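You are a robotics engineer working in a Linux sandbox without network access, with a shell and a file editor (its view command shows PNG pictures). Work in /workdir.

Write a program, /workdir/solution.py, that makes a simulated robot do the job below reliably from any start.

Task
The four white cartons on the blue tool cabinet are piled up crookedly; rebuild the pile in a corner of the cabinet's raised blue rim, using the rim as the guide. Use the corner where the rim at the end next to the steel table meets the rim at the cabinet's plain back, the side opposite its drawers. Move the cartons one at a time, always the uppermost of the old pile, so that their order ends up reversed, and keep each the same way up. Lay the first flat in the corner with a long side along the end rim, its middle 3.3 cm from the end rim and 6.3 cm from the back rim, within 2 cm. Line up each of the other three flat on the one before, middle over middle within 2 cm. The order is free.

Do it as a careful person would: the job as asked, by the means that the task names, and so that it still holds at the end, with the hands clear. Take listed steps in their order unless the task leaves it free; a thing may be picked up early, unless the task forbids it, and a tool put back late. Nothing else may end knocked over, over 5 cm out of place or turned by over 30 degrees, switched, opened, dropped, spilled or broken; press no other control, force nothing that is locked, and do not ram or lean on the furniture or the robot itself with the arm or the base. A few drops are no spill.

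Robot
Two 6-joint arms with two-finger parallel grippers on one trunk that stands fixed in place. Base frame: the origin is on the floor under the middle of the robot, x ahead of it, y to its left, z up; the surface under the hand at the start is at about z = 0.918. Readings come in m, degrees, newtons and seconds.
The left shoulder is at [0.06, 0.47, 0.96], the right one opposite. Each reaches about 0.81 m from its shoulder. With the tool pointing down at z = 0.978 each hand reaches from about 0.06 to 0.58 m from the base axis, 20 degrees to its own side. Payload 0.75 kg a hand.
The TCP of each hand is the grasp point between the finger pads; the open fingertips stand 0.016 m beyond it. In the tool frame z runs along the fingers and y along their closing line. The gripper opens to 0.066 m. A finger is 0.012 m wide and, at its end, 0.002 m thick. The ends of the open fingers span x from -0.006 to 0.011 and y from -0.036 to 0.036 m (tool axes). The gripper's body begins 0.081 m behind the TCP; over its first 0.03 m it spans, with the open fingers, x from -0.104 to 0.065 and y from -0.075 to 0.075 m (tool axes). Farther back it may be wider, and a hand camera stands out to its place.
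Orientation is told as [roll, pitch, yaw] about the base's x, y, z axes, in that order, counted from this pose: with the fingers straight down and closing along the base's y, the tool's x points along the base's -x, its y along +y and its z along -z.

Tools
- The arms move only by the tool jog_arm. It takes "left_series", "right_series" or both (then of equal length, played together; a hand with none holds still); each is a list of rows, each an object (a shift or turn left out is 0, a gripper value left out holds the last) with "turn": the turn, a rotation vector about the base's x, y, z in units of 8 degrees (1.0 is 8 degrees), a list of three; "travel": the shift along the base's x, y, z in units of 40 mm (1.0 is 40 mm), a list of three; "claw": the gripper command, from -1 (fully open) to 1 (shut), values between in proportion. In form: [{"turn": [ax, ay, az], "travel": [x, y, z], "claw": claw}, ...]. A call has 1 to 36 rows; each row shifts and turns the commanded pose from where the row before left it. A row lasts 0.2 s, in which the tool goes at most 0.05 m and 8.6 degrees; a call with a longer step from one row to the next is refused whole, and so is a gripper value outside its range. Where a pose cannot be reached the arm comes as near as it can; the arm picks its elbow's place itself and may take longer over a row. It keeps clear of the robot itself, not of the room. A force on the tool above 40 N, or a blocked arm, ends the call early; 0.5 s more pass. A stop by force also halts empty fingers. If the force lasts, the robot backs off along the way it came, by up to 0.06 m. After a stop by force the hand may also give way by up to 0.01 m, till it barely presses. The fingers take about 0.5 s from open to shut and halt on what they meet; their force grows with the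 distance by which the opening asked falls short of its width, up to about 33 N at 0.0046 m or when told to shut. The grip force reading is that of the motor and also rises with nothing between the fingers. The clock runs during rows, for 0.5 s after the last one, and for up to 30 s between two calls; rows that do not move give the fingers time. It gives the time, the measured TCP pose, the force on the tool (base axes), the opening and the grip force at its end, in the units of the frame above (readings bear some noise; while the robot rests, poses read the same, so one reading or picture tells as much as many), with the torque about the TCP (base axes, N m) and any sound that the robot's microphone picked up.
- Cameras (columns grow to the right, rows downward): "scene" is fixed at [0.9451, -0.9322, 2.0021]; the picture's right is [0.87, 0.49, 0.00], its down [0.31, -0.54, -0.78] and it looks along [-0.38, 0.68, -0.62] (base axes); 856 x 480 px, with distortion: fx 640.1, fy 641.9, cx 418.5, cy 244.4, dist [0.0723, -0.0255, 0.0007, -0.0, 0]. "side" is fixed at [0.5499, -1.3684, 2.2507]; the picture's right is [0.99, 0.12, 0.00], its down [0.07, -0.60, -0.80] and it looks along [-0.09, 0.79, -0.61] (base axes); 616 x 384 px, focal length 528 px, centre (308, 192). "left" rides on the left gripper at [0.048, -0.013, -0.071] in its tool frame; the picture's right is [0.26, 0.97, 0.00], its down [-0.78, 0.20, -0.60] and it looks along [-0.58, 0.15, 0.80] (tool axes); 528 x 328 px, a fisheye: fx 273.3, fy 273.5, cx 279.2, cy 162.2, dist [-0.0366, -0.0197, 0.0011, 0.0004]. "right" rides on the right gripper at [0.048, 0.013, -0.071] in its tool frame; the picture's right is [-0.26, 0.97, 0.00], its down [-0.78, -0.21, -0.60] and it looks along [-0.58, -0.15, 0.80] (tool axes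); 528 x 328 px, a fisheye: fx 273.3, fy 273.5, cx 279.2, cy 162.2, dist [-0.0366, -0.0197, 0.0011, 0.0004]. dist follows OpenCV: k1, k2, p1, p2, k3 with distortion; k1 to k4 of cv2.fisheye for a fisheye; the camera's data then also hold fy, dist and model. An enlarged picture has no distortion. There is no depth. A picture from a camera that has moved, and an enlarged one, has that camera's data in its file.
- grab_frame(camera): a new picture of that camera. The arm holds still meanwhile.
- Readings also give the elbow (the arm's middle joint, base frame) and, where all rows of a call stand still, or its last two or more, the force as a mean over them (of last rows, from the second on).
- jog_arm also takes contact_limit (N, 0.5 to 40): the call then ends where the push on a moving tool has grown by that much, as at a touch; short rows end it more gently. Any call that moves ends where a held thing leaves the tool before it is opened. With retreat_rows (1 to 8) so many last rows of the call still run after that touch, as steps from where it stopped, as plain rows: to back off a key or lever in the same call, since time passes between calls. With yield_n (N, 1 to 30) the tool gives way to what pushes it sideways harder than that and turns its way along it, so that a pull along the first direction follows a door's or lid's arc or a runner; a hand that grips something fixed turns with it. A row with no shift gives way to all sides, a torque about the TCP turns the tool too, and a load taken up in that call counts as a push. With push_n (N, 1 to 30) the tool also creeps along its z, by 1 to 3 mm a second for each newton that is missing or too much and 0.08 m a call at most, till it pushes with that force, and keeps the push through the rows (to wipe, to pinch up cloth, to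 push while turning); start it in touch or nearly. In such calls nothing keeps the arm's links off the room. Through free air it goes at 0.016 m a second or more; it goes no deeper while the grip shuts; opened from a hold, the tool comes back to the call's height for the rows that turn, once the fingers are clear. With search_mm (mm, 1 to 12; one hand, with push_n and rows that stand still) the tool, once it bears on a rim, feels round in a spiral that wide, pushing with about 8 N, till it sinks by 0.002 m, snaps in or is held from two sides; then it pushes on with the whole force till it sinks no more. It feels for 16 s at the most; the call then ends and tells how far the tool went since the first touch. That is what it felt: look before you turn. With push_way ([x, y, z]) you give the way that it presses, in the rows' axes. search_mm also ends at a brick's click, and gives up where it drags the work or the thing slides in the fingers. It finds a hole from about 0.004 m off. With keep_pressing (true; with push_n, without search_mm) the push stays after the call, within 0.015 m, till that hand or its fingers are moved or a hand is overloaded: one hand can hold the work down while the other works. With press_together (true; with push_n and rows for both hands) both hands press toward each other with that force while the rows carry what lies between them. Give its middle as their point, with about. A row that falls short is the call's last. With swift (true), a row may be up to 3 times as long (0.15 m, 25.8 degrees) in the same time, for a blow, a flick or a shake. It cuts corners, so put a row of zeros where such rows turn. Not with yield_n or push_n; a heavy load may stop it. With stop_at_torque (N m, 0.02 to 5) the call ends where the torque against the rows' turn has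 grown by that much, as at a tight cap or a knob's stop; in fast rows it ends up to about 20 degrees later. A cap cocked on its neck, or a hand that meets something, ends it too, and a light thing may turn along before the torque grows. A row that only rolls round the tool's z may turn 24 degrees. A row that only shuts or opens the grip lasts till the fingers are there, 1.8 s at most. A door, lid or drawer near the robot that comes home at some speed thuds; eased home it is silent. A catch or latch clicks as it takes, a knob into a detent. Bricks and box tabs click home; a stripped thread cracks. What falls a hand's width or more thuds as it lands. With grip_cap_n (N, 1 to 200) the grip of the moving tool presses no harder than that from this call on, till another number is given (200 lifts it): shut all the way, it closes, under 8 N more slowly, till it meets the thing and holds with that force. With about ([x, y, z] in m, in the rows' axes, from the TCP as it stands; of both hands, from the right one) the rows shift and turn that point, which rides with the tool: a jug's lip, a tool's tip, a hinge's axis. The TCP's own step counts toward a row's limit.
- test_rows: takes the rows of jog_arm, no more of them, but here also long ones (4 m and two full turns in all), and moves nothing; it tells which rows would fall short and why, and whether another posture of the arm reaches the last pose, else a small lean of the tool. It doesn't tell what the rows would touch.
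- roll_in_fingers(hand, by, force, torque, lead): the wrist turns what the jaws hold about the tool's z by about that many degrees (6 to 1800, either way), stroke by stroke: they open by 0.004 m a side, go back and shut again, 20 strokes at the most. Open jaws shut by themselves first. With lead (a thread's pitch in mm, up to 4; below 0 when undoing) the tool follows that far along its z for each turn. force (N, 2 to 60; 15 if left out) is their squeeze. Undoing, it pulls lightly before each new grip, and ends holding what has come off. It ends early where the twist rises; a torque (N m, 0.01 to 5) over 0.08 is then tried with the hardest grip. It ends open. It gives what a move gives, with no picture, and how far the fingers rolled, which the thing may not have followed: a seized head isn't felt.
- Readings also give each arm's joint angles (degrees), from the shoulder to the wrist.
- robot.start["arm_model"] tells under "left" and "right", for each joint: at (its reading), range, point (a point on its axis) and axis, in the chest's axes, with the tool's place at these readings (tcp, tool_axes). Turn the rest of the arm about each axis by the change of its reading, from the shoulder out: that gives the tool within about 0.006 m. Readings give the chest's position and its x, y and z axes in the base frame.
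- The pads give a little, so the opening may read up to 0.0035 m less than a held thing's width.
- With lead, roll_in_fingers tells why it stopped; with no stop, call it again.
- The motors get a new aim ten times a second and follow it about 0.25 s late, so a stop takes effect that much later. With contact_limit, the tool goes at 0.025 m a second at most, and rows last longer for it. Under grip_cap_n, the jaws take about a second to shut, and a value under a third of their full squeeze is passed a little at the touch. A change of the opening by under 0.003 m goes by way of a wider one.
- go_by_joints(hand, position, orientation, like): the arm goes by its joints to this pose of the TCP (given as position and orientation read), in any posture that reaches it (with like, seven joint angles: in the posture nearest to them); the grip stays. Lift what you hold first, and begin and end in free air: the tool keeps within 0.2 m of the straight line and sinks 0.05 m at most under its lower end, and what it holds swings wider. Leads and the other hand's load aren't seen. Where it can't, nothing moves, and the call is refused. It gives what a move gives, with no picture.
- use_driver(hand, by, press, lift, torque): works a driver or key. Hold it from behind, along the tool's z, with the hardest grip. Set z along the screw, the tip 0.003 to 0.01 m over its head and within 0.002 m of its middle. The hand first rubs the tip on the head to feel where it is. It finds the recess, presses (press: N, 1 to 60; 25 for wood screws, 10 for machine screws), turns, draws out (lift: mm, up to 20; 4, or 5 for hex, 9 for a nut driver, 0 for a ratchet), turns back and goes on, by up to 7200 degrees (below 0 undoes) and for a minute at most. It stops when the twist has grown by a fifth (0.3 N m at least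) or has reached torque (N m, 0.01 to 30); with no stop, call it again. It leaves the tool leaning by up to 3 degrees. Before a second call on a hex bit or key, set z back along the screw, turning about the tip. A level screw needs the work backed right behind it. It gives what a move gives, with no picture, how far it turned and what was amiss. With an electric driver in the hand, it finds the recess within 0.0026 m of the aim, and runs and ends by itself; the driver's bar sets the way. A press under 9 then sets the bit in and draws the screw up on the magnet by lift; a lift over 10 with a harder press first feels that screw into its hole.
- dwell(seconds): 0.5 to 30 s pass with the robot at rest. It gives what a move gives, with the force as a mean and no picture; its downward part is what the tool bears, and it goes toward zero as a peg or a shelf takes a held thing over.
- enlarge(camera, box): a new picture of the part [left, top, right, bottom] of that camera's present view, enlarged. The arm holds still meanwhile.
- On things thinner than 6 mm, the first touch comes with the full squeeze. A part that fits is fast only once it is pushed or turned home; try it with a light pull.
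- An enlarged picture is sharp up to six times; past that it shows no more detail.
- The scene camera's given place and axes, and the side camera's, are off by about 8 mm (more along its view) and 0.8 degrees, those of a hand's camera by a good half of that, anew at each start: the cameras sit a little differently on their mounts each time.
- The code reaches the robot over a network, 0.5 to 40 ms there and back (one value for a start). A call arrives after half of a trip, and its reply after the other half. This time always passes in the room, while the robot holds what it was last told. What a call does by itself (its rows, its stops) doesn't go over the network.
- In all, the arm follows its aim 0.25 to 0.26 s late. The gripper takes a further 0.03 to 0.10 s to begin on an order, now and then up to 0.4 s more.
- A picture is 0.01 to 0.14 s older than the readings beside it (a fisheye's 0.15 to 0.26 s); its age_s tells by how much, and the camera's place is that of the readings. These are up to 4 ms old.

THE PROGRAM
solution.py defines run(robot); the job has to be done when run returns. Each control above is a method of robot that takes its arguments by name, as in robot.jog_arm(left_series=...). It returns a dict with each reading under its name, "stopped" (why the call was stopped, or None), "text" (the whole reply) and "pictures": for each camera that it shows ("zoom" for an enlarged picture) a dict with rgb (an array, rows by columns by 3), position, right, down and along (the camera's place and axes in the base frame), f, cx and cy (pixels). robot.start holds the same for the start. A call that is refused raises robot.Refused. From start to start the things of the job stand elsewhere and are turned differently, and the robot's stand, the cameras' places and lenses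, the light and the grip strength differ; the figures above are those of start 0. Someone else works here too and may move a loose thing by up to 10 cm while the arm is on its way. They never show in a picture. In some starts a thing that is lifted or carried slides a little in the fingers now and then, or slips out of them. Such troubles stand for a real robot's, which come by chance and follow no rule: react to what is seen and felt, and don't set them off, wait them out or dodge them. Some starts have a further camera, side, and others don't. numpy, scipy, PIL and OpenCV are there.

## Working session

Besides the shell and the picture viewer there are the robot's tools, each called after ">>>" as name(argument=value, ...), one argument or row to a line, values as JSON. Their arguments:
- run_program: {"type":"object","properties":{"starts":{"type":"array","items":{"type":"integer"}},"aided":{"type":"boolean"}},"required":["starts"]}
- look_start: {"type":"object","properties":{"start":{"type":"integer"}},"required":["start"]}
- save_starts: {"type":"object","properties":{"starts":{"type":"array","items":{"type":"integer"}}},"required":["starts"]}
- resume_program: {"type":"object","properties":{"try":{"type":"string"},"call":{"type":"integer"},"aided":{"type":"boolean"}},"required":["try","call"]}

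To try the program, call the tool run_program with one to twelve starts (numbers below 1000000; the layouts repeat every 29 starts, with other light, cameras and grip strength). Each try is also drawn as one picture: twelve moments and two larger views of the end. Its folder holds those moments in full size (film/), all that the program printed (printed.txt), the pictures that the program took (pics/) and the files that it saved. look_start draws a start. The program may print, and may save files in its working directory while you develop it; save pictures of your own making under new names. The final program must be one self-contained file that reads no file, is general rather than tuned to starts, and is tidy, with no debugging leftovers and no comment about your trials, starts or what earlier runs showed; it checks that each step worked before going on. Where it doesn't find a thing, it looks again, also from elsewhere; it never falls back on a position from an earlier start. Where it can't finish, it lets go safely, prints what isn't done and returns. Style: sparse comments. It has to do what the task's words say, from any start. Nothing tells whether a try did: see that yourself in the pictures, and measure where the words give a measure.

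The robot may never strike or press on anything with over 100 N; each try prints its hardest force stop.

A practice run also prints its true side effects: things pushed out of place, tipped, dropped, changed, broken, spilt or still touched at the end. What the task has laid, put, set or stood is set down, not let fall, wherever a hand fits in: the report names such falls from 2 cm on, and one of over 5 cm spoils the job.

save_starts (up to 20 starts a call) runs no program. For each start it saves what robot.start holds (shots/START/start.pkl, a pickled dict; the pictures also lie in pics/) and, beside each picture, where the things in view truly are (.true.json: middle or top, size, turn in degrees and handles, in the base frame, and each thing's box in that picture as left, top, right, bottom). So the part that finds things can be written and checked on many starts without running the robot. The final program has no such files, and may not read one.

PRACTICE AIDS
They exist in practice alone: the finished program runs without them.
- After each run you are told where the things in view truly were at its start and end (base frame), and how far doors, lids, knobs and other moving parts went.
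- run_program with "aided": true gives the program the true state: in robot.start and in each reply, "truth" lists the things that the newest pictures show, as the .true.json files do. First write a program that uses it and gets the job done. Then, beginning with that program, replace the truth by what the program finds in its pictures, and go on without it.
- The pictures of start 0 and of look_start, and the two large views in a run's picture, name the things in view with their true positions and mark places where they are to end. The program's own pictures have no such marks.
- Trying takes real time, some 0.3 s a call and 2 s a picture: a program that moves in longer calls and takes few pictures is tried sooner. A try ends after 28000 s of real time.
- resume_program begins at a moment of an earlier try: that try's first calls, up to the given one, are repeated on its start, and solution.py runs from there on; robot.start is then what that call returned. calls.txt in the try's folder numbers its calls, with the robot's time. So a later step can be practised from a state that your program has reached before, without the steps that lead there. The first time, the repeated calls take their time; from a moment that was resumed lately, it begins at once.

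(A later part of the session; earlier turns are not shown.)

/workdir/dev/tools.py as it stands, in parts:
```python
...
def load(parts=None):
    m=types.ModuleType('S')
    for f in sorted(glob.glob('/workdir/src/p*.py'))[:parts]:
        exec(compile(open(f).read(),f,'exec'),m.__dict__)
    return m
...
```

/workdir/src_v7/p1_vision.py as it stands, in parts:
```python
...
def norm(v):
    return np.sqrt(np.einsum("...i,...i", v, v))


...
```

>>> run_program(
  starts=[377,378,379,380,381,382,383,384,385,386,387,388],
  aided=false,
)

```text
start 377: the program ran to its end; ended at 199 s after 174 calls; force stops 0; side effects: none; picture: runs/030_start377/film.png
truly, at the start (base frame, m): white carton middle [0.495, 0.297, 1.03], turned -95.0 degrees; tool cabinet top top [0.5, 0.28, 0.89], turned 90.0 degrees; white carton middle [0.485, 0.302, 0.99], turned -74.0 degrees; white carton middle [0.496, 0.297, 0.95], turned -108.0 degrees; white carton middle [0.49, 0.297, 0.91], turned -90.0 degrees; spray cleaner trigger middle [0.34, -0.407, 1.143], turned to -0.0 degrees (shut 0.0, open 20.0); spray cleaner middle [0.34, -0.37, 1.053], turned 90.0 degrees; ink pad middle [0.335, -0.6, 0.926], turned 90.0 degrees; drain jug middle [0.49, -0.36, 0.99], turned 90.0 degrees; sponge middle [0.495, -0.525, 0.934]; rubber stamp middle [0.34, -0.73, 0.957], turned 90.0 degrees; batch record pad middle [0.485, -0.68, 0.921], turned 90.0 degrees
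truly, at the end (base frame, m): white carton middle [0.34, -0.022, 0.91], turned -90.0 degrees; tool cabinet top top [0.5, 0.28, 0.89], turned 90.0 degrees; white carton middle [0.342, -0.019, 0.95], turned -91.0 degrees; white carton middle [0.342, -0.019, 0.99], turned -90.0 degrees; white carton middle [0.343, -0.018, 1.03], turned -90.0 degrees; spray cleaner trigger middle [0.34, -0.407, 1.143], turned to -0.0 degrees (shut 0.0, open 20.0); spray cleaner middle [0.34, -0.37, 1.053], turned 90.0 degrees; ink pad middle [0.335, -0.6, 0.926], turned 90.0 degrees; drain jug middle [0.49, -0.36, 0.99], turned 90.0 degrees
truly, parts that move: spray cleaner trigger turns from 0 (shut) to 20 (open) degrees: -0 at the start, -0 to -0 on the way, -0 at the end; top tool cabinet drawer slides from 0 (shut) to 375 (open) mm: 0 at the start, 0 to 0 on the way, 0 at the end; second tool cabinet drawer slides from 0 (shut) to 375 (open) mm: 0 at the start, 0 to 0 on the way, 0 at the end; third tool cabinet drawer slides from 0 (shut) to 375 (open) mm: 0 at the start, 0 to 0 on the way, 0 at the end; fourth tool cabinet drawer slides from 0 (shut) to 375 (open) mm: 0 at the start, 0 to 0 on the way, 0 at the end
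Done: the four cartons are piled in the corner.

start 378: the program ran to its end; ended at 251 s after 212 calls; force stops 0; side effects: none; picture: runs/030_start378/film.png
truly, at the start (base frame, m): white carton middle [0.545, 0.161, 1.03], turned -95.0 degrees; tool cabinet top top [0.55, 0.23, 0.89], turned 90.0 degrees; white carton middle [0.535, 0.166, 0.99], turned -74.0 degrees; white carton middle [0.546, 0.161, 0.95], turned -108.0 degrees; white carton middle [0.54, 0.161, 0.91], turned -90.0 degrees; spray cleaner trigger middle [0.39, -0.457, 1.143], turned to -0.0 degrees (shut 0.0, open 20.0); spray cleaner middle [0.39, -0.42, 1.053], turned 90.0 degrees; drain jug middle [0.54, -0.41, 0.99], turned 90.0 degrees; ink pad middle [0.385, -0.65, 0.926], turned 90.0 degrees; sponge middle [0.545, -0.575, 0.934]; rubber stamp middle [0.39, -0.78, 0.957], turned 90.0 degrees; batch record pad middle [0.535, -0.73, 0.921], turned 90.0 degrees
truly, at the end (base frame, m): white carton middle [0.393, -0.071, 0.91], turned -90.0 degrees; tool cabinet top top [0.55, 0.23, 0.89], turned 90.0 degrees; white carton middle [0.393, -0.067, 0.95], turned -90.0 degrees; white carton middle [0.393, -0.068, 0.99], turned -90.0 degrees; white carton middle [0.392, -0.071, 1.03], turned -89.0 degrees; spray cleaner trigger middle [0.39, -0.457, 1.143], turned to -0.0 degrees (shut 0.0, open 20.0); spray cleaner middle [0.39, -0.42, 1.053], turned 90.0 degrees
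truly, parts that move: spray cleaner trigger turns from 0 (shut) to 20 (open) degrees: -0 at the start, -0 to -0 on the way, -0 at the end; top tool cabinet drawer slides from 0 (shut) to 375 (open) mm: 0 at the start, 0 to 0 on the way, 0 at the end; second tool cabinet drawer slides from 0 (shut) to 375 (open) mm: 0 at the start, 0 to 0 on the way, 0 at the end; third tool cabinet drawer slides from 0 (shut) to 375 (open) mm: 0 at the start, 0 to 0 on the way, 0 at the end; fourth tool cabinet drawer slides from 0 (shut) to 375 (open) mm: 0 at the start, 0 to 0 on the way, 0 at the end
Done: the four cartons are piled in the corner.

start 379: the program ran to its end; ended at 263 s after 217 calls; force stops 0; side effects: none; picture: runs/030_start379/film.png
truly, at the start (base frame, m): white carton middle [0.498, 0.09, 1.03], turned -95.0 degrees; tool cabinet top top [0.6, 0.23, 0.89], turned 90.0 degrees; white carton middle [0.488, 0.095, 0.99], turned -74.0 degrees; white carton middle [0.499, 0.09, 0.95], turned -108.0 degrees; white carton middle [0.493, 0.09, 0.91], turned -90.0 degrees; spray cleaner trigger middle [0.44, -0.457, 1.143], turned to -0.0 degrees (shut 0.0, open 20.0); spray cleaner middle [0.44, -0.42, 1.053], turned 90.0 degrees; ink pad middle [0.435, -0.65, 0.926], turned 90.0 degrees; drain jug middle [0.59, -0.41, 0.99], turned 90.0 degrees; sponge middle [0.595, -0.575, 0.934]; rubber stamp middle [0.44, -0.78, 0.957], turned 90.0 degrees
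truly, at the end (base frame, m): white carton middle [0.44, -0.069, 0.91], turned -92.0 degrees; tool cabinet top top [0.6, 0.23, 0.89], turned 90.0 degrees; white carton middle [0.443, -0.066, 0.95], turned -91.0 degrees; white carton middle [0.441, -0.068, 0.99], turned -91.0 degrees; white carton middle [0.44, -0.068, 1.03], turned -88.0 degrees; spray cleaner trigger middle [0.44, -0.457, 1.143], turned to -0.0 degrees (shut 0.0, open 20.0); spray cleaner middle [0.44, -0.42, 1.053], turned 90.0 degrees
truly, parts that move: spray cleaner trigger turns from 0 (shut) to 20 (open) degrees: -0 at the start, -0 to -0 on the way, -0 at the end; top tool cabinet drawer slides from 0 (shut) to 375 (open) mm: 0 at the start, 0 to 0 on the way, 0 at the end; second tool cabinet drawer slides from 0 (shut) to 375 (open) mm: 0 at the start, 0 to 0 on the way, 0 at the end; third tool cabinet drawer slides from 0 (shut) to 375 (open) mm: 0 at the start, 0 to 0 on the way, 0 at the end; fourth tool cabinet drawer slides from 0 (shut) to 375 (open) mm: 0 at the start, 0 to 0 on the way, 0 at the end
Done: the four cartons are piled in the corner.

start 380: the program ran to its end; ended at 220 s after 183 calls; force stops 0; side effects: none; picture: runs/030_start380/film.png
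truly, at the start (base frame, m): white carton middle [0.495, -0.117, 1.03], turned -95.0 degrees; tool cabinet top top [0.5, 0.18, 0.89], turned 90.0 degrees; white carton middle [0.485, -0.112, 0.99], turned -74.0 degrees; white carton middle [0.496, -0.117, 0.95], turned -108.0 degrees; white carton middle [0.49, -0.117, 0.91], turned -90.0 degrees; spray cleaner trigger middle [0.34, -0.507, 1.143], turned to -0.0 degrees (shut 0.0, open 20.0); spray cleaner middle [0.34, -0.47, 1.053], turned 90.0 degrees; drain jug middle [0.49, -0.46, 0.99], turned 90.0 degrees
truly, at the end (base frame, m): white carton middle [0.342, -0.121, 0.91], turned -89.0 degrees; tool cabinet top top [0.5, 0.18, 0.89], turned 90.0 degrees; white carton middle [0.344, -0.12, 0.95], turned -90.0 degrees; white carton middle [0.344, -0.121, 0.99], turned -89.0 degrees; white carton middle [0.343, -0.116, 1.03], turned -90.0 degrees; spray cleaner trigger middle [0.34, -0.507, 1.143], turned to -0.0 degrees (shut 0.0, open 20.0); spray cleaner middle [0.34, -0.47, 1.053], turned 90.0 degrees; drain jug middle [0.49, -0.46, 0.99], turned 90.0 degrees
truly, parts that move: spray cleaner trigger turns from 0 (shut) to 20 (open) degrees: -0 at the start, -0 to -0 on the way, -0 at the end; top tool cabinet drawer slides from 0 (shut) to 375 (open) mm: 0 at the start, 0 to 0 on the way, 0 at the end; main switch turns from 0 (shut) to 90 (open) degrees: 90 at the start, 90 to 90 on the way, 90 at the end; second tool cabinet drawer slides from 0 (shut) to 375 (open) mm: 0 at the start, 0 to 0 on the way, 0 at the end; third tool cabinet drawer slides from 0 (shut) to 375 (open) mm: 0 at the start, 0 to 0 on the way, 0 at the end
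Done: the four cartons are piled in the corner.

start 381: the program ran to its end; ended at 427 s after 332 calls; force stops 0; side effects: none; picture: runs/030_start381/film.png
truly, at the start (base frame, m): white carton middle [0.595, 0.182, 1.03], turned -95.0 degrees; tool cabinet top top [0.6, 0.13, 0.89], turned 90.0 degrees; white carton middle [0.585, 0.187, 0.99], turned -74.0 degrees; white carton middle [0.596, 0.182, 0.95], turned -108.0 degrees; white carton middle [0.59, 0.182, 0.91], turned -90.0 degrees; spray cleaner trigger middle [0.44, -0.557, 1.143], turned to -0.0 degrees (shut 0.0, open 20.0); spray cleaner middle [0.44, -0.52, 1.053], turned 90.0 degrees; drain jug middle [0.59, -0.51, 0.99], turned 90.0 degrees; ink pad middle [0.435, -0.75, 0.926], turned 90.0 degrees; sponge middle [0.595, -0.675, 0.934]
truly, at the end (base frame, m): white carton middle [0.44, -0.17, 0.91], turned 91.0 degrees; tool cabinet top top [0.6, 0.13, 0.89], turned 90.0 degrees; white carton middle [0.444, -0.164, 0.95], turned 90.0 degrees; white carton middle [0.442, -0.165, 0.99], turned 90.0 degrees; white carton middle [0.441, -0.17, 1.03], turned 90.0 degrees; spray cleaner trigger middle [0.44, -0.557, 1.143], turned to -0.0 degrees (shut 0.0, open 20.0); spray cleaner middle [0.44, -0.52, 1.053], turned 90.0 degrees
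truly, parts that move: spray cleaner trigger turns from 0 (shut) to 20 (open) degrees: -0 at the start, -0 to -0 on the way, -0 at the end; top tool cabinet drawer slides from 0 (shut) to 375 (open) mm: 0 at the start, 0 to 0 on the way, 0 at the end; second tool cabinet drawer slides from 0 (shut) to 375 (open) mm: 0 at the start, 0 to 0 on the way, 0 at the end; third tool cabinet drawer slides from 0 (shut) to 375 (open) mm: 0 at the start, 0 to 0 on the way, 0 at the end
Done: the four cartons are piled in the corner.

start 382: the program ran to its end; ended at 210 s after 175 calls; force stops 0; side effects: none; picture: runs/030_start382/film.png
truly, at the start (base frame, m): white carton middle [0.495, -0.044, 1.03], turned -95.0 degrees; tool cabinet top top [0.5, 0.23, 0.89], turned 90.0 degrees; white carton middle [0.485, -0.039, 0.99], turned -74.0 degrees; white carton middle [0.496, -0.044, 0.95], turned -108.0 degrees; white carton middle [0.49, -0.044, 0.91], turned -90.0 degrees; spray cleaner trigger middle [0.34, -0.457, 1.143], turned to -0.0 degrees (shut 0.0, open 20.0); spray cleaner middle [0.34, -0.42, 1.053], turned 90.0 degrees; drain jug middle [0.49, -0.41, 0.99], turned 90.0 degrees
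truly, at the end (base frame, m): white carton middle [0.34, -0.071, 0.91], turned -90.0 degrees; tool cabinet top top [0.5, 0.23, 0.89], turned 90.0 degrees; white carton middle [0.344, -0.07, 0.95], turned -90.0 degrees; white carton middle [0.343, -0.069, 0.99], turned -89.0 degrees; white carton middle [0.343, -0.068, 1.03], turned -89.0 degrees; spray cleaner trigger middle [0.34, -0.457, 1.143], turned to -0.0 degrees (shut 0.0, open 20.0); spray cleaner middle [0.34, -0.42, 1.053], turned 90.0 degrees; drain jug middle [0.49, -0.41, 0.99], turned 90.0 degrees; ink pad middle [0.335, -0.65, 0.926], turned 90.0 degrees
truly, parts that move: spray cleaner trigger turns from 0 (shut) to 20 (open) degrees: -0 at the start, -0 to -0 on the way, -0 at the end; top tool cabinet drawer slides from 0 (shut) to 375 (open) mm: 0 at the start, 0 to 0 on the way, 0 at the end; second tool cabinet drawer slides from 0 (shut) to 375 (open) mm: 0 at the start, 0 to 0 on the way, 0 at the end; third tool cabinet drawer slides from 0 (shut) to 375 (open) mm: 0 at the start, 0 to 0 on the way, 0 at the end; main switch turns from 0 (shut) to 90 (open) degrees: 90 at the start, 90 to 90 on the way, 90 at the end
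Done: the four cartons are piled in the corner.

start 383: the program ran to its end; ended at 225 s after 177 calls; force stops 0; side effects: none; picture: runs/030_start383/film.png
truly, at the start (base frame, m): white carton middle [0.395, 0.09, 1.03], turned -95.0 degrees; tool cabinet top top [0.55, 0.23, 0.89], turned 90.0 degrees; white carton middle [0.385, 0.095, 0.99], turned -74.0 degrees; white carton middle [0.396, 0.09, 0.95], turned -108.0 degrees; white carton middle [0.39, 0.09, 0.91], turned -90.0 degrees; spray cleaner trigger middle [0.39, -0.457, 1.143], turned to -0.0 degrees (shut 0.0, open 20.0); spray cleaner middle [0.39, -0.42, 1.053], turned 90.0 degrees; drain jug middle [0.54, -0.41, 0.99], turned 90.0 degrees; ink pad middle [0.385, -0.65, 0.926], turned 90.0 degrees; sponge middle [0.545, -0.575, 0.934]; rubber stamp middle [0.39, -0.78, 0.957], turned 90.0 degrees; batch record pad middle [0.535, -0.73, 0.921], turned 90.0 degrees
truly, at the end (base frame, m): white carton middle [0.391, -0.069, 0.91], turned -89.0 degrees; tool cabinet top top [0.55, 0.23, 0.89], turned 90.0 degrees; white carton middle [0.393, -0.066, 0.95], turned -90.0 degrees; white carton middle [0.391, -0.067, 0.99], turned -91.0 degrees; white carton middle [0.391, -0.068, 1.03], turned -90.0 degrees; spray cleaner trigger middle [0.39, -0.457, 1.143], turned to -0.0 degrees (shut 0.0, open 20.0); spray cleaner middle [0.39, -0.42, 1.053], turned 90.0 degrees; drain jug middle [0.54, -0.41, 0.99], turned 90.0 degrees
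truly, parts that move: spray cleaner trigger turns from 0 (shut) to 20 (open) degrees: -0 at the start, -0 to -0 on the way, -0 at the end; top tool cabinet drawer slides from 0 (shut) to 375 (open) mm: 0 at the start, 0 to 0 on the way, 0 at the end; second tool cabinet drawer slides from 0 (shut) to 375 (open) mm: 0 at the start, 0 to 0 on the way, 0 at the end; third tool cabinet drawer slides from 0 (shut) to 375 (open) mm: 0 at the start, 0 to 0 on the way, 0 at the end
Done: the four cartons are piled in the corner.

start 384: the program ran to its end; ended at 201 s after 173 calls; force stops 0; side effects: none; picture: runs/030_start384/film.png
truly, at the start (base frame, m): white carton middle [0.599, 0.19, 1.03], turned -95.0 degrees; tool cabinet top top [0.5, 0.33, 0.89], turned 90.0 degrees; white carton middle [0.589, 0.195, 0.99], turned -74.0 degrees; white carton middle [0.6, 0.19, 0.95], turned -108.0 degrees; white carton middle [0.594, 0.19, 0.91], turned -90.0 degrees; spray cleaner trigger middle [0.34, -0.357, 1.143], turned to -0.0 degrees (shut 0.0, open 20.0); spray cleaner middle [0.34, -0.32, 1.053], turned 90.0 degrees; ink pad middle [0.335, -0.55, 0.926], turned 90.0 degrees; sponge middle [0.495, -0.475, 0.934]; drain jug middle [0.49, -0.31, 0.99], turned 90.0 degrees; rubber stamp middle [0.34, -0.68, 0.957], turned 90.0 degrees; batch record pad middle [0.485, -0.63, 0.921], turned 90.0 degrees; stop gate middle [0.572, -0.706, 0.981], turned to 0.0 degrees (shut 0.0, open 90.0); inspection lamp switch middle [0.45, -0.812, 0.951], turned to 0.0 degrees (shut 0.0, open 90.0)
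truly, at the end (base frame, m): white carton middle [0.342, 0.03, 0.91], turned -90.0 degrees; tool cabinet top top [0.5, 0.33, 0.89], turned 90.0 degrees; white carton middle [0.344, 0.032, 0.95], turned -90.0 degrees; white carton middle [0.344, 0.031, 0.99], turned -89.0 degrees; white carton middle [0.343, 0.032, 1.03], turned -89.0 degrees; spray cleaner trigger middle [0.34, -0.357, 1.143], turned to -0.0 degrees (shut 0.0, open 20.0); spray cleaner middle [0.34, -0.32, 1.053], turned 90.0 degrees; ink pad middle [0.335, -0.55, 0.926], turned 90.0 degrees; drain jug middle [0.49, -0.31, 0.99], turned 90.0 degrees; rubber stamp middle [0.34, -0.68, 0.957], turned 90.0 degrees; sponge middle [0.495, -0.475, 0.934]
truly, parts that move: spray cleaner trigger turns from 0 (shut) to 20 (open) degrees: -0 at the start, -0 to -0 on the way, -0 at the end; stop gate turns from 0 (shut) to 90 (open) degrees: 0 at the start, 0 to 0 on the way, 0 at the end; inspection lamp switch turns from 0 (shut) to 90 (open) degrees: 0 at the start, 0 to 0 on the way, 0 at the end; top tool cabinet drawer slides from 0 (shut) to 375 (open) mm: 0 at the start, 0 to 0 on the way, 0 at the end; second tool cabinet drawer slides from 0 (shut) to 375 (open) mm: 0 at the start, 0 to 0 on the way, 0 at the end; third tool cabinet drawer slides from 0 (shut) to 375 (open) mm: 0 at the start, 0 to 0 on the way, 0 at the end; fourth tool cabinet drawer slides from 0 (shut) to 375 (open) mm: 0 at the start, 0 to 0 on the way, 0 at the end
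Done: the four cartons are piled in the corner.

start 385: the program ran to its end; ended at 326 s after 232 calls; force stops 0; side effects: none; picture: runs/030_start385/film.png
truly, at the start (base frame, m): white carton middle [0.394, 0.04, 1.03], turned -95.0 degrees; tool cabinet top top [0.5, 0.18, 0.89], turned 90.0 degrees; white carton middle [0.384, 0.045, 0.99], turned -74.0 degrees; white carton middle [0.395, 0.04, 0.95], turned -108.0 degrees; white carton middle [0.389, 0.04, 0.91], turned -90.0 degrees; spray cleaner middle [0.34, -0.47, 1.053], turned 90.0 degrees; spray cleaner trigger middle [0.34, -0.507, 1.143], turned to -0.0 degrees (shut 0.0, open 20.0)
truly, at the end (base frame, m): white carton middle [0.34, -0.12, 0.91], turned -89.0 degrees; tool cabinet top top [0.5, 0.18, 0.89], turned 90.0 degrees; white carton middle [0.341, -0.117, 0.95], turned -90.0 degrees; white carton middle [0.342, -0.12, 0.99], turned -88.0 degrees; white carton middle [0.34, -0.119, 1.03], turned 91.0 degrees; spray cleaner trigger middle [0.34, -0.507, 1.143], turned to -0.0 degrees (shut 0.0, open 20.0); spray cleaner middle [0.34, -0.47, 1.053], turned 90.0 degrees; drain jug middle [0.49, -0.46, 0.99], turned 90.0 degrees
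truly, parts that move: spray cleaner trigger turns from 0 (shut) to 20 (open) degrees: -0 at the start, -0 to -0 on the way, -0 at the end; top tool cabinet drawer slides from 0 (shut) to 375 (open) mm: 0 at the start, 0 to 0 on the way, 0 at the end; second tool cabinet drawer slides from 0 (shut) to 375 (open) mm: 0 at the start, 0 to 0 on the way, 0 at the end; third tool cabinet drawer slides from 0 (shut) to 375 (open) mm: 0 at the start, 0 to 0 on the way, 0 at the end; fourth tool cabinet drawer slides from 0 (shut) to 375 (open) mm: 0 at the start, 0 to 0 on the way, 0 at the end
Looking again, since a carton is not where it was.
Done: the four cartons are piled in the corner.

start 386: the program ran to its end; ended at 407 s after 281 calls; force stops 2, the hardest at 40 N; side effects: none; picture: runs/030_start386/film.png
truly, at the start (base frame, m): white carton middle [0.545, 0.059, 1.03], turned -95.0 degrees; tool cabinet top top [0.55, 0.23, 0.89], turned 90.0 degrees; white carton middle [0.535, 0.064, 0.99], turned -74.0 degrees; white carton middle [0.546, 0.059, 0.95], turned -108.0 degrees; white carton middle [0.54, 0.059, 0.91], turned -90.0 degrees; spray cleaner trigger middle [0.39, -0.457, 1.143], turned to -0.0 degrees (shut 0.0, open 20.0); spray cleaner middle [0.39, -0.42, 1.053], turned 90.0 degrees; drain jug middle [0.54, -0.41, 0.99], turned 90.0 degrees; ink pad middle [0.385, -0.65, 0.926], turned 90.0 degrees; sponge middle [0.545, -0.575, 0.934]; rubber stamp middle [0.39, -0.78, 0.957], turned 90.0 degrees; batch record pad middle [0.535, -0.73, 0.921], turned 90.0 degrees
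truly, at the end (base frame, m): white carton middle [0.393, -0.071, 0.91], turned -91.0 degrees; tool cabinet top top [0.55, 0.23, 0.89], turned 90.0 degrees; white carton middle [0.392, -0.069, 0.95], turned -90.0 degrees; white carton middle [0.392, -0.068, 0.99], turned -92.0 degrees; white carton middle [0.392, -0.068, 1.03], turned -90.0 degrees; spray cleaner trigger middle [0.39, -0.457, 1.143], turned to -0.0 degrees (shut 0.0, open 20.0); spray cleaner middle [0.39, -0.42, 1.053], turned 90.0 degrees
truly, parts that move: spray cleaner trigger turns from 0 (shut) to 20 (open) degrees: -0 at the start, -0 to -0 on the way, -0 at the end; top tool cabinet drawer slides from 0 (shut) to 375 (open) mm: 0 at the start, 0 to 0 on the way, 0 at the end; second tool cabinet drawer slides from 0 (shut) to 375 (open) mm: 0 at the start, 0 to 0 on the way, 0 at the end; third tool cabinet drawer slides from 0 (shut) to 375 (open) mm: 0 at the start, 0 to 0 on the way, 0 at the end; fourth tool cabinet drawer slides from 0 (shut) to 375 (open) mm: 0 at the start, 0 to 0 on the way, 0 at the end
Looking again, since a move ended early (stopped in row 8 (left hand): the held thing left the tool; the commanded pose is now the measured one).
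Looking again, since a move ended early (stopped in row 10 (left hand): the held thing left the tool; the commanded pose is now the measured one).
Looking again, since a move ended early (stopped in row 6 (left hand): the force on the tool passed its limit at 40 N (the readings are from after the stop); the commanded pose is now the measured one).
Looking again, since a move ended early (stopped in row 5 (left hand): the force on the tool passed its limit at 40 N (the readings are from after the stop); the commanded pose is now the measured one).
Done: the four cartons are piled in the corner.

start 387: the program ran to its end; ended at 267 s after 217 calls; force stops 0; side effects: none; picture: runs/030_start387/film.png
truly, at the start (base frame, m): white carton middle [0.495, -0.001, 1.03], turned -95.0 degrees; tool cabinet top top [0.5, 0.18, 0.89], turned 90.0 degrees; white carton middle [0.485, 0.004, 0.99], turned -74.0 degrees; white carton middle [0.496, -0.001, 0.95], turned -108.0 degrees; white carton middle [0.49, -0.001, 0.91], turned -90.0 degrees; spray cleaner trigger middle [0.34, -0.507, 1.143], turned to -0.0 degrees (shut 0.0, open 20.0); spray cleaner middle [0.34, -0.47, 1.053], turned 90.0 degrees; drain jug middle [0.49, -0.46, 0.99], turned 90.0 degrees; ink pad middle [0.335, -0.7, 0.926], turned 90.0 degrees; sponge middle [0.495, -0.625, 0.934]; rubber stamp middle [0.34, -0.83, 0.957], turned 90.0 degrees; batch record pad middle [0.485, -0.78, 0.921], turned 90.0 degrees
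truly, at the end (base frame, m): white carton middle [0.341, -0.12, 0.91], turned -90.0 degrees; tool cabinet top top [0.5, 0.18, 0.89], turned 90.0 degrees; white carton middle [0.344, -0.121, 0.95], turned -89.0 degrees; white carton middle [0.343, -0.119, 0.99], turned 90.0 degrees; white carton middle [0.343, -0.119, 1.03], turned -90.0 degrees; spray cleaner trigger middle [0.34, -0.507, 1.143], turned to -0.0 degrees (shut 0.0, open 20.0); spray cleaner middle [0.34, -0.47, 1.053], turned 90.0 degrees; drain jug middle [0.49, -0.46, 0.99], turned 90.0 degrees
truly, parts that move: spray cleaner trigger turns from 0 (shut) to 20 (open) degrees: -0 at the start, -0 to -0 on the way, -0 at the end; top tool cabinet drawer slides from 0 (shut) to 375 (open) mm: 0 at the start, 0 to 0 on the way, 0 at the end; second tool cabinet drawer slides from 0 (shut) to 375 (open) mm: 0 at the start, 0 to 0 on the way, 0 at the end; third tool cabinet drawer slides from 0 (shut) to 375 (open) mm: 0 at the start, 0 to 0 on the way, 0 at the end
Done: the four cartons are piled in the corner.

start 388: the program ran to its end; ended at 362 s after 260 calls; force stops 0; side effects: none; picture: runs/030_start388/film.png
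truly, at the start (base frame, m): white carton middle [0.495, 0.061, 1.03], turned -95.0 degrees; tool cabinet top top [0.5, 0.28, 0.89], turned 90.0 degrees; white carton middle [0.485, 0.066, 0.99], turned -74.0 degrees; white carton middle [0.496, 0.061, 0.95], turned -108.0 degrees; white carton middle [0.49, 0.061, 0.91], turned -90.0 degrees; spray cleaner trigger middle [0.34, -0.407, 1.143], turned to -0.0 degrees (shut 0.0, open 20.0); spray cleaner middle [0.34, -0.37, 1.053], turned 90.0 degrees; drain jug middle [0.49, -0.36, 0.99], turned 90.0 degrees; ink pad middle [0.335, -0.6, 0.926], turned 90.0 degrees; sponge middle [0.495, -0.525, 0.934]; rubber stamp middle [0.34, -0.73, 0.957], turned 90.0 degrees; batch record pad middle [0.485, -0.68, 0.921], turned 90.0 degrees
truly, at the end (base frame, m): white carton middle [0.341, -0.021, 0.91], turned -89.0 degrees; tool cabinet top top [0.5, 0.28, 0.89], turned 90.0 degrees; white carton middle [0.342, -0.017, 0.95], turned -91.0 degrees; white carton middle [0.343, -0.018, 0.99], turned -90.0 degrees; white carton middle [0.342, -0.016, 1.03], turned -91.0 degrees; spray cleaner trigger middle [0.34, -0.407, 1.143], turned to -0.0 degrees (shut 0.0, open 20.0); spray cleaner middle [0.34, -0.37, 1.053], turned 90.0 degrees; ink pad middle [0.335, -0.6, 0.926], turned 90.0 degrees; drain jug middle [0.49, -0.36, 0.99], turned 90.0 degrees
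truly, parts that move: spray cleaner trigger turns from 0 (shut) to 20 (open) degrees: -0 at the start, -0 to -0 on the way, -0 at the end; top tool cabinet drawer slides from 0 (shut) to 375 (open) mm: 0 at the start, 0 to 0 on the way, 0 at the end; second tool cabinet drawer slides from 0 (shut) to 375 (open) mm: 0 at the start, 0 to 0 on the way, 0 at the end; third tool cabinet drawer slides from 0 (shut) to 375 (open) mm: 0 at the start, 0 to 0 on the way, 0 at the end; fourth tool cabinet drawer slides from 0 (shut) to 375 (open) mm: 0 at the start, 0 to 0 on the way, 0 at the end
Looking again, since a move ended early (stopped in row 13 (left hand): the held thing left the tool; the commanded pose is now the measured one).
Looking again, since a move ended early (stopped in row 12 (left hand): the held thing left the tool; the commanded pose is now the measured one).
Done: the four cartons are piled in the corner.
```

View /workdir/runs/030_start386/film.png

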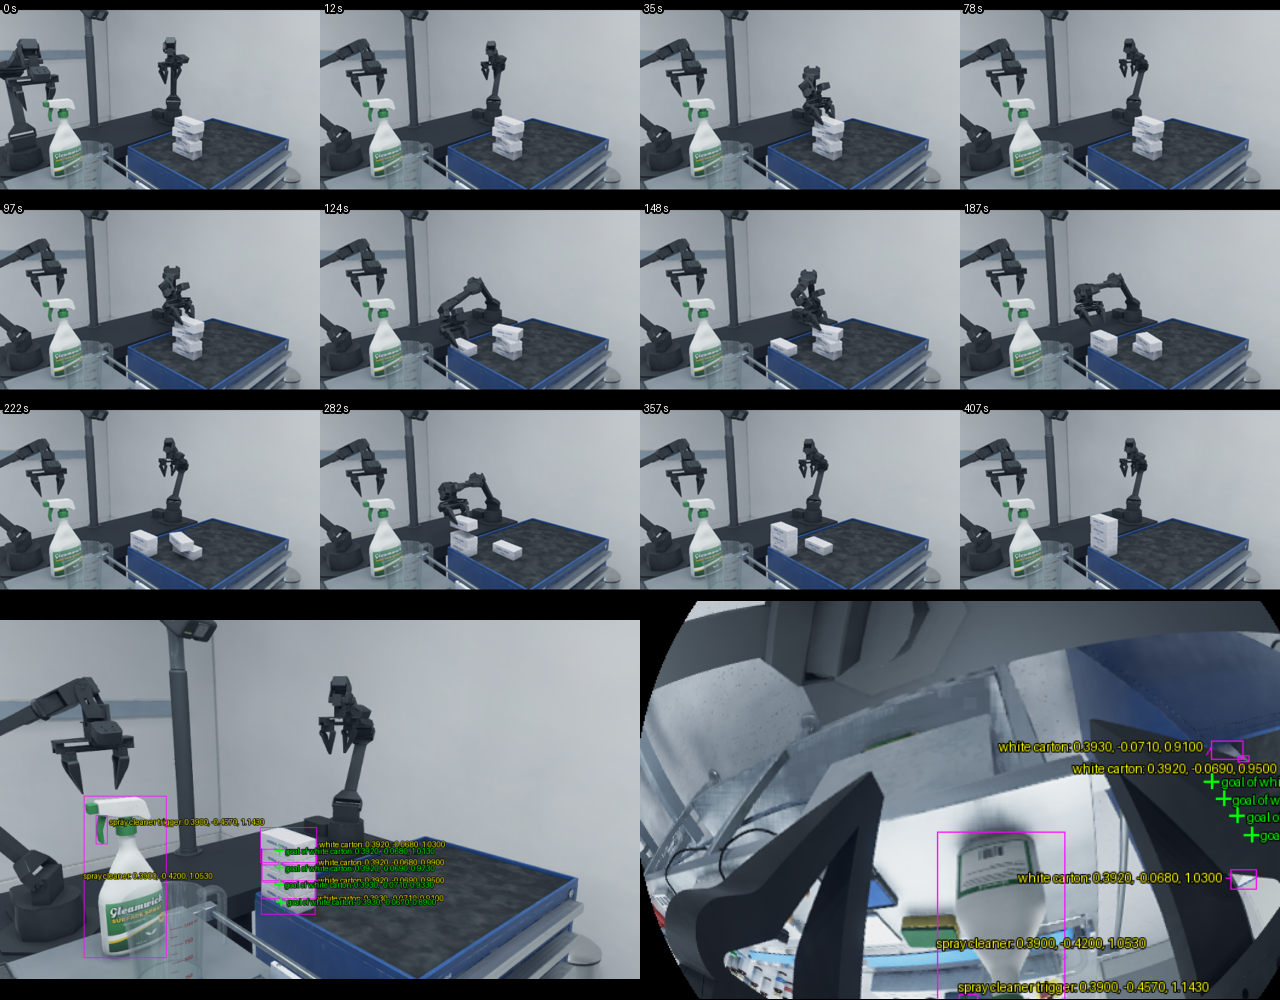

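```bash
cd /workdir; ls runs/030_start386 runs/030_start386/film; ls runs/030_start386/pics | wc -l; cat runs/030_start386/calls.txt | awk '{printf "%s:%s:%s ", $1,$2,substr($4,1,4)}' | fold -w 200; cat dev/debug_tail.py | head -120
```

```text
runs/030_start386:
calls.txt
film
film.png
pics
printed.txt
solution.py

runs/030_start386/film:
00_0s.png
01_12s.png
02_35s.png
03_78s.png
04_97s.png
05_124s.png
06_148s.png
07_187s.png
08_222s.png
09_282s.png
10_357s.png
11_407s.png
246
1:3.1:jog_ 2:6.1:jog_ 3:6.1:grab 4:6.1:grab 5:12.2:enla 6:12.2:enla 7:18.1:jog_ 8:19.1:dwel 9:19.2:grab 10:22.7:jog_ 11:23.7:dwel 12:23.7:grab 13:23.8:enla 14:23.8:enla 15:26.4:jog_ 16:27.4:dwel 17:27
.5:grab 18:28.9:jog_ 19:30.7:jog_ 20:32.8:jog_ 21:34.7:jog_ 22:35.7:dwel 23:35.7:grab 24:37.4:jog_ 25:39.8:jog_ 26:42.1:jog_ 27:43.8:jog_ 28:48.1:jog_ 29:48.2:enla 30:48.2:enla 31:78.2:enla 32:78.3:en
la 33:85.2:jog_ 34:86.2:dwel 35:86.2:grab 36:86.3:enla 37:86.3:enla 38:89.0:jog_ 39:90.0:dwel 40:90.0:grab 41:91.8:jog_ 42:93.2:jog_ 43:95.3:jog_ 44:97.2:jog_ 45:98.2:dwel 46:98.2:grab 47:99.9:jog_ 48
:102.0:jog_ 49:103.1:dwel 50:103.1:grab 51:107.2:jog_ 52:108.2:dwel 53:108.3:grab 54:108.4:enla 55:108.4:enla 56:110.6:jog_ 57:111.6:dwel 58:111.6:grab 59:113.1:jog_ 60:114.1:dwel 61:114.1:grab 62:116
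.6:jog_ 63:118.1:jog_ 64:119.1:dwel 65:119.2:grab 66:119.3:enla 67:119.3:enla 68:122.7:jog_ 69:124.0:jog_ 70:125.5:jog_ 71:127.0:jog_ 72:129.8:jog_ 73:130.8:dwel 74:130.8:grab 75:130.8:enla 76:130.9:e
nla 77:131.8:enla 78:131.8:enla 79:136.3:jog_ 80:137.3:dwel 81:137.3:grab 82:137.4:enla 83:137.4:enla 84:140.8:jog_ 85:141.8:dwel 86:141.9:grab 87:143.5:jog_ 88:144.8:jog_ 89:146.2:jog_ 90:148.3:jog_ 
91:150.4:jog_ 92:151.4:dwel 93:151.5:grab 94:153.1:jog_ 95:155.2:jog_ 96:156.2:dwel 97:156.3:grab 98:156.4:enla 99:156.4:enla 100:160.6:jog_ 101:161.6:dwel 102:161.7:grab 103:161.8:enla 104:161.8:enla
 105:164.1:jog_ 106:165.1:dwel 107:165.2:grab 108:166.6:jog_ 109:167.6:dwel 110:167.7:grab 111:170.4:jog_ 112:172.0:jog_ 113:173.0:dwel 114:173.0:grab 115:173.2:enla 116:173.2:enla 117:176.2:jog_ 118:
177.7:jog_ 119:178.7:dwel 120:178.8:grab 121:181.2:jog_ 122:182.8:jog_ 123:184.1:jog_ 124:186.8:jog_ 125:187.8:dwel 126:187.8:grab 127:187.9:enla 128:187.9:enla 129:188.8:enla 130:188.8:enla 131:192.8
:jog_ 132:193.9:dwel 133:193.9:grab 134:193.9:enla 135:193.9:enla 136:197.0:jog_ 137:198.0:dwel 138:198.1:grab 139:199.9:jog_ 140:201.2:jog_ 141:203.1:jog_ 142:205.3:jog_ 143:206.3:dwel 144:206.3:grab
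 145:207.9:jog_ 146:210.3:jog_ 147:211.3:dwel 148:211.3:grab 149:213.9:jog_ 150:216.2:jog_ 151:218.0:jog_ 152:222.1:jog_ 153:222.1:enla 154:222.2:enla 155:252.2:enla 156:252.2:enla 157:260.2:jog_ 158:
261.2:dwel 159:261.3:grab 160:261.3:enla 161:261.3:enla 162:264.1:jog_ 163:265.1:dwel 164:265.1:grab 165:266.6:jog_ 166:268.3:jog_ 167:270.4:jog_ 168:272.6:jog_ 169:273.6:dwel 170:273.6:grab 171:275.2
:jog_ 172:277.6:jog_ 173:278.6:dwel 174:278.6:grab 175:282.1:jog_ 176:283.1:dwel 177:283.1:grab 178:283.2:enla 179:283.3:enla 180:286.0:jog_ 181:287.5:jog_ 182:288.5:dwel 183:288.5:grab 184:291.1:jog_
 185:292.6:jog_ 186:293.6:dwel 187:293.6:grab 188:293.8:enla 189:293.8:enla 190:295.8:jog_ 191:298.7:jog_ 192:299.7:dwel 193:299.8:grab 194:299.8:enla 195:299.8:enla 196:300.9:enla 197:300.9:enla 198:
306.0:jog_ 199:307.0:dwel 200:307.0:grab 201:307.1:enla 202:307.1:enla 203:310.6:jog_ 204:311.6:dwel 205:311.6:grab 206:313.9:jog_ 207:316.0:jog_ 208:317.0:dwel 209:317.0:grab 210:318.7:jog_ 211:320.8
:jog_ 212:321.8:dwel 213:321.9:grab 214:326.5:jog_ 215:327.5:dwel 216:327.5:grab 217:327.6:enla 218:327.7:enla 219:329.9:jog_ 220:331.6:jog_ 221:335.5:jog_ 222:336.5:dwel 223:336.5:grab 224:336.6:enla
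 225:336.7:enla 226:339.4:jog_ 227:340.4:dwel 228:340.4:grab 229:342.9:jog_ 230:344.4:jog_ 231:345.9:jog_ 232:348.6:jog_ 233:349.7:dwel 234:349.7:grab 235:349.7:enla 236:349.8:enla 237:353.1:jog_ 238:
357.0:jog_ 239:357.0:enla 240:357.1:enla 241:363.2:jog_ 242:364.2:dwel 243:364.2:grab 244:364.2:enla 245:364.3:enla 246:367.2:jog_ 247:368.2:dwel 248:368.2:grab 249:369.9:jog_ 250:372.0:jog_ 251:374.1
:jog_ 252:375.1:dwel 253:375.2:grab 254:376.8:jog_ 255:379.0:jog_ 256:380.0:dwel 257:380.0:grab 258:384.2:jog_ 259:385.2:dwel 260:385.3:grab 261:385.4:enla 262:385.4:enla 263:387.9:jog_ 264:388.9:dwel
 265:388.9:grab 266:391.4:jog_ 267:392.9:jog_ 268:393.9:dwel 269:394.0:grab 270:394.1:enla 271:394.1:enla 272:396.3:jog_ 273:399.0:jog_ 274:400.0:dwel 275:400.0:grab 276:400.1:enla 277:400.1:enla 278:
403.4:jog_ 279:407.3:jog_ 280:407.4:enla 281:407.4:enla 

# ---- debug wrapper (development only) ----
import pickle as _pk, time as _tm, traceback as _tb
def _f(v,s='%.1f'): return ' '.join(s%x for x in np.ravel(v))
class _Rec:
    def __init__(s,robot):
        s._r=robot; s.start=robot.start; s.Refused=robot.Refused; s.log=[('start',{},s._strip(robot.start))]; s.t=0; s.truth=None
    def _strip(s,r):
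        r=dict(r); r['pictures']={k:{a:b for a,b in v.items() if a!='rgb'} for k,v in (r.get('pictures') or {}).items()}; return r
    def __getattr__(s,n):
        def call(**k):
            r=getattr(s._r,n)(**k); s.log.append((n,k,s._strip(r))); s.t=r.get('time_s',s.t)
            if r.get('truth'): s.truth=r['truth']
            if r.get('stopped') or 'sound' in r.get('text','').lower() or 'thud' in r.get('text','').lower(): _p('!!',n,r.get('stopped'),'|',r['text'][:400].replace('\n',' / '))
            return r
        return call
_R=[None]; _MOV=[]; _ERR=[]; _FITS=[]; _V=[1]
_OUT=[None]
def _p(*a): print('[%3d %5.1f]'%(len(_R[0].log)-1,_R[0].t),*a,file=_OUT[0],flush=True)
def _yaw(R): return np.degrees(np.arctan2(R[1,0],R[0,0]))
def _wrap(cls,name,after=None,before=None):
    old=getattr(cls,name) if not isinstance(cls,dict) else cls[name]
    def new(*a,**k):
        t0=_tm.process_time(); b=before(*a,**k) if before else None
        try: r=old(*a,**k)
        except Exception as e:
            if after: after(e,b,_tm.process_time()-t0,*a,**k)
            raise
        if after: after(r,b,_tm.process_time()-t0,*a,**k)
        return r
    if isinstance(cls,dict): cls[name]=new
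    else: setattr(cls,name,new)
_wrap(Fit,'refine',lambda r,b,dt,s,*a,**k:_FITS.append(s) if (not _FITS or _FITS[-1] is not s) else None)
def _mv(r,b,dt,s,poses,pace=0):
    _MOV.append((s.hand,b[0],s.q.copy(),s.joints_for(poses[-1].R,poses[-1].t),s.aim.R,s.aim.t,poses[-1].t-b[1],s.tool.t-poses[-1].t,s.load is not None,b[2]))
    if _V[0]>1: _p('   follow',s.hand,'by',_f((poses[-1].t-b[1])*1000,'%.0f'),'miss',_f((s.tool.t-poses[-1].t)*1000),'rot',_f(rotvec(s.tool.R@poses[-1].R.T)/DEG),'bend %.0f'%(s.q[2]/DEG),'n',len(poses))
_wrap(Arm,'follow',_mv,lambda s,*a,**k:(s.q.copy(),s.tool.t.copy(),__import__('sys')._getframe(2).f_code.co_name))
def _lie(R):
    u=up_axis(R); return ('E' if u[0] else 'S' if u[1] else 'U' if u[2]>0 else 'D')+('' if tilt_of(R)<0.01 else '~%.0f'%(tilt_of(R)/DEG))
def _tru(sc,c):
    T=_R[0].truth
    if not T: return ''
    T=T['things'] if isinstance(T,dict) else T
    cab=[x['top'] for x in T if x['name']=='tool cabinet top']
    if cab: _R[0].cab=np.array(cab[0])
    cs=[x for x in T if 'carton' in x['name']]
    if not cs or 'cab' not in _R[0].__dict__: return ''
    R,t=c.pose(); l=sc.cabinet.to_local(t)
    x=min(cs,key=lambda x:norm(np.array(x['centre'])-_R[0].cab-l))
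    return 'vs truth '+_f((l-(np.array(x['centre'])-_R[0].cab))*1000)+' yaw %.1f tilt %.1f/%s'%((_yaw(sc.cabinet.R.T@R)-x['yaw']-90+90)%180-90,tilt_of(R)/DEG,x['tilt'])
def _sup(sc,f):
    vs=[]
    for s,_ in f.matches:
        if s.view not in vs: vs.append(s.view)
    return ' | '.join(' '.join('%d/%d'%(100*f.support(o,v)[0],f.support(o,v)[1]) for o in [sc.cabinet]+sc.cartons) for v in vs)
def _seen(name):
    def after(r,b,dt,sc,*a,**k):
        arm=[x for x in a if isinstance(x,Arm)]; c=[x for x in a if isinstance(x,Box)] or ([arm[0].load] if arm and arm[0].load is not None else sc.cartons[-1:])
        m=name+(' FAIL' if isinstance(r,Exception) or r is False else '')+' %.1fs '%dt
        if _FITS and sc.cabinet is not None: m+=_sup(sc,_FITS[-1])
        if arm:
            e=Frame(arm[0].tool.R@arm[0].reading.R.T,arm[0].tool.t-arm[0].reading.t); m+='  err '+_f(e.t*1000)+' r '+_f(rotvec(e.R)/DEG)
            _ERR.append((name,arm[0].hand,arm[0].q.copy(),arm[0].reading.R,e.R,e.t,arm[0].load is not None))
        if c: m+='  '+_tru(sc,c[0])
        _p(m)
        if name in('survey','search') and sc.cabinet is not None:
            _p('  cab',_f(sc.cabinet.t,'%.3f'),'%.1f'%_yaw(sc.cabinet.R))
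            for c in sc.order: _p('  ',_f(c.t,'%.3f'),'%.1f'%_yaw(c.R),_lie(c.R),'LOST' if c in sc.lost else '',_tru(sc,c))
        if _HOOK[0]: _HOOK[0](name,sc,_FITS[:])
        del _FITS[:]
    return after
_HOOK=[None]
for _n in ('survey','place_tool','confirm','watch','watch_load','search'):
    if hasattr(Scene,_n): _wrap(Scene,_n,_seen(_n))
def _cal(r,b,dt,s):
    f=_FITS[-1]; _p('calibrate',s.hand,'%.2f/%d'%f.support(s.tool),_f(f.x*f.sigma*([1000]*3+[57.3]*3)))
_wrap(Arm,'calibrate',_cal)
def _gi(g,R):
    up=up_axis(R); return '%.0f/%.0f/%.0f/%.0f'%(np.degrees(np.arctan2(-g.R[0,:,0]@up,-g.R[0,:,2]@up)),1000*g.pad[0,0]*np.sign(g.R[0,0,0]),np.degrees(np.arcsin(g.R[0,:,2]@g.across[0])),1000*g.approach(R)[0][0])
def _pl(r,b,dt,sc,c,g,*a):
    if r is None or isinstance(r,Exception): return _p('PLAN FAIL %.1fs'%dt,r)
    _p('PLAN %.1fs'%dt,'#%d'%sc.order.index(c),r[0].hand,'grip',_gi(r[1],c.R),'from',_f(c.t,'%.3f'),'%.0f'%_yaw(c.R),_lie(c.R),'to',_f(r[2].t,'%.3f'),'%.0f'%_yaw(r[2].R),_lie(r[2].R),'direct' if g is not None and norm(r[2].t-g.t)<1e-6 else 'RELAY')
_wrap(globals(),'plan_move',_pl)
_wrap(Arm,'set_claw',lambda r,b,dt,s,c:_p('claw',c,'gap %.4f'%s.gap))
_wrap(Arm,'centre_on',lambda r,b,dt,s,c,ax,tol:_p('   centred %.1f mm in %d'%(1000*(s.tool.to_room(PAD)-c.t)@(c.R@ax),len(_R[0].log)-b)) if _V[0]>1 and not isinstance(r,Exception) else None,lambda *a:len(_R[0].log))
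def _rl(r,b,dt,sc,c,views):
    if sc.label is not None: _p('   label',_f([l@sc.label for l in labels(views,c,sc.others(c))],'%.2f'),_lie(c.R),'FLIPPED' if c.R[:,2]@b<0 else '')
_wrap(Scene,'read_label',_rl,lambda sc,c,v:c.R[:,2].copy())
_wrap(globals(),'plan_push',lambda r,b,dt,sc,c:r is None or isinstance(r,Exception) or _p('PUSH %.1fs'%dt,r[0].hand,_f(r[2]*1000)))
_wrap(Trouble,'__init__',lambda r,b,dt,s,*a:_p('TROUBLE',*a))
_wrap(Halt,'__init__',lambda r,b,dt,s,*a:_p('HALT',*a))
_DROPPED=set(); _RNG=[None]
if 3<=VERBOSE<9:
    _jog=Arm.jog
    def _dropjog(s,rows):
        import sys
        names=[]; f=sys._getframe()
        while f: names.append(f.f_code.co_name); f=f.f_back
        if _RNG[0] is None: _RNG[0]=np.random.default_rng(int(abs(_R[0].start['pictures']['scene']['position'][0])*1e6)+VERBOSE)
        if s.load is not None and 'travel' in names and s.load not in _DROPPED and len(rows)>6:
            _DROPPED.add(s.load)
            if _RNG[0].uniform()<0.75:
                i=int(_RNG[0].integers(1,len(rows)-4))
                for r in rows[:i+1:-1]: s.aim=Frame(turn(-np.array(r['turn'])*8*DEG)@s.aim.R,s.aim.t-np.array(r['travel'])*0.04)
                rows=rows[:i]+[dict(r,claw=-1.0) for r in rows[i:i+2]]+[{'claw':-1.0}]*2+[{'claw':1.0}]*4
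                _p('FORCED DROP at row',i)
                _jog(s,rows)
                raise Trouble('forced')
        _jog(s,rows)
    Arm.jog=_dropjog
_run=run
def run(robot):
    _R[0]=_Rec(robot); _V[0]=VERBOSE; _w=_tm.time()
    if getattr(robot,'replay',False) is not True: _OUT[0]=open('dbg.txt','w')
    try: _run(_R[0])
    except Exception as e: _p(_tb.format_exc()[-1500:]); print('CRASH',repr(e))
    _p('END cpu %.0f wall %.0f'%(_tm.process_time(),_tm.time()-_w),_tm.ctime())
    if getattr(robot,'replay',False) is not True:
        _pk.dump({'log':_R[0].log,'mov':_MOV,'err':_ERR},open('rec.pkl','wb'))
```

```bash
cd /workdir && cat > dev/_m.py <<'E'
import numpy as np
D={377:((.5,.28),[(.34,-.022),(.342,-.019),(.342,-.019),(.343,-.018)]),
378:((.55,.23),[(.393,-.071),(.393,-.067),(.393,-.068),(.392,-.071)]),
379:((.6,.23),[(.44,-.069),(.443,-.066),(.441,-.068),(.44,-.068)]),
380:((.5,.18),[(.342,-.121),(.344,-.12),(.344,-.121),(.343,-.116)]),
381:((.6,.13),[(.44,-.17),(.444,-.164),(.442,-.165),(.441,-.17)]),
382:((.5,.23),[(.34,-.071),(.344,-.07),(.343,-.069),(.343,-.068)]),
383:((.55,.23),[(.391,-.069),(.393,-.066),(.391,-.067),(.391,-.068)]),
384:((.5,.33),[(.342,.03),(.344,.032),(.344,.031),(.343,.032)]),
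385:((.5,.18),[(.34,-.12),(.341,-.117),(.342,-.12),(.34,-.119)]),
386:((.55,.23),[(.393,-.071),(.392,-.069),(.392,-.068),(.392,-.068)]),
387:((.5,.18),[(.341,-.12),(.344,-.121),(.343,-.119),(.343,-.119)]),
388:((.5,.28),[(.341,-.021),(.342,-.017),(.343,-.018),(.342,-.016)])}
for s,(c,p) in D.items():
    p=np.array(p); print(s,'first %.1f'%(1000*np.linalg.norm(p[0]-np.array(c)-[-.157,-.297])),'steps',np.round(1000*np.linalg.norm(np.diff(p,axis=0),axis=1),1))
E
python3 dev/_m.py; ls runs/030_start386/pics | tail -8; ls runs/030_start386/pics | head -12
```

```text
377 first 5.8 steps [3.6 0.  1.4]
378 first 4.0 steps [4.  1.  3.2]
379 first 3.6 steps [4.2 2.8 1. ]
380 first 4.1 steps [2.2 1.  5.1]
381 first 4.2 steps [7.2 2.2 5.1]
382 first 5.0 steps [4.1 1.4 1. ]
383 first 2.8 steps [3.6 2.2 1. ]
384 first 3.2 steps [2.8 1.  1.4]
385 first 4.2 steps [3.2 3.2 2.2]
386 first 4.0 steps [2.2 1.  0. ]
387 first 3.6 steps [3.2 2.2 0. ]
388 first 4.5 steps [4.1 1.4 2.2]
311_zoom.json
311_zoom.png
312_zoom.json
312_zoom.png
315_zoom.json
315_zoom.png
316_zoom.json
316_zoom.png
000_left.json
000_left.png
000_right.json
000_right.png
000_scene.json
000_scene.png
000_side.json
000_side.png
004_scene.json
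004_scene.png
005_side.json
005_side.png
```

```bash
cd /workdir && cat > dev/_m2.py <<'E'
import glob,json,sys,numpy as np
from PIL import Image,ImageDraw
def crop(f,c,r=0.11):
    j=json.load(open(f[:-4]+'.json')); im=Image.open(f)
    d=np.array(c)-j['position']; z=d@j['along']; u=j['cx']+j['f']*(d@j['right'])/z; v=j['cy']+j['f']*(d@j['down'])/z; h=j['f']*r/z
    return im.crop((int(u-h),int(v-h),int(u+h),int(v+h))).resize((300,300),Image.LANCZOS)
cab={377:(.5,.28),378:(.55,.23),379:(.6,.23),380:(.5,.18),381:(.6,.13),382:(.5,.23),383:(.55,.23),384:(.5,.33),385:(.5,.18),386:(.55,.23),387:(.5,.18),388:(.5,.28)}
out=Image.new('RGB',(1200,900))
for i,(s,c) in enumerate(cab.items()):
    fs=sorted(glob.glob('runs/030_start%d/pics/*zoom.png'%s))
    cams={}
    for f in fs:
        j=json.load(open(f[:-4]+'.json')); cams.setdefault(tuple(np.round(j['position'],2)),[]).append(f)
    f=list(cams.values())[0][-1]
    im=crop(f,(c[0]-.157,c[1]-.297,.97)); ImageDraw.Draw(im).text((4,4),str(s),fill='red'); out.paste(im,(i%4*300,i//4*300))
out.save('view/end030.png')
E
python3 dev/_m2.py
```

```text
(no output)
```

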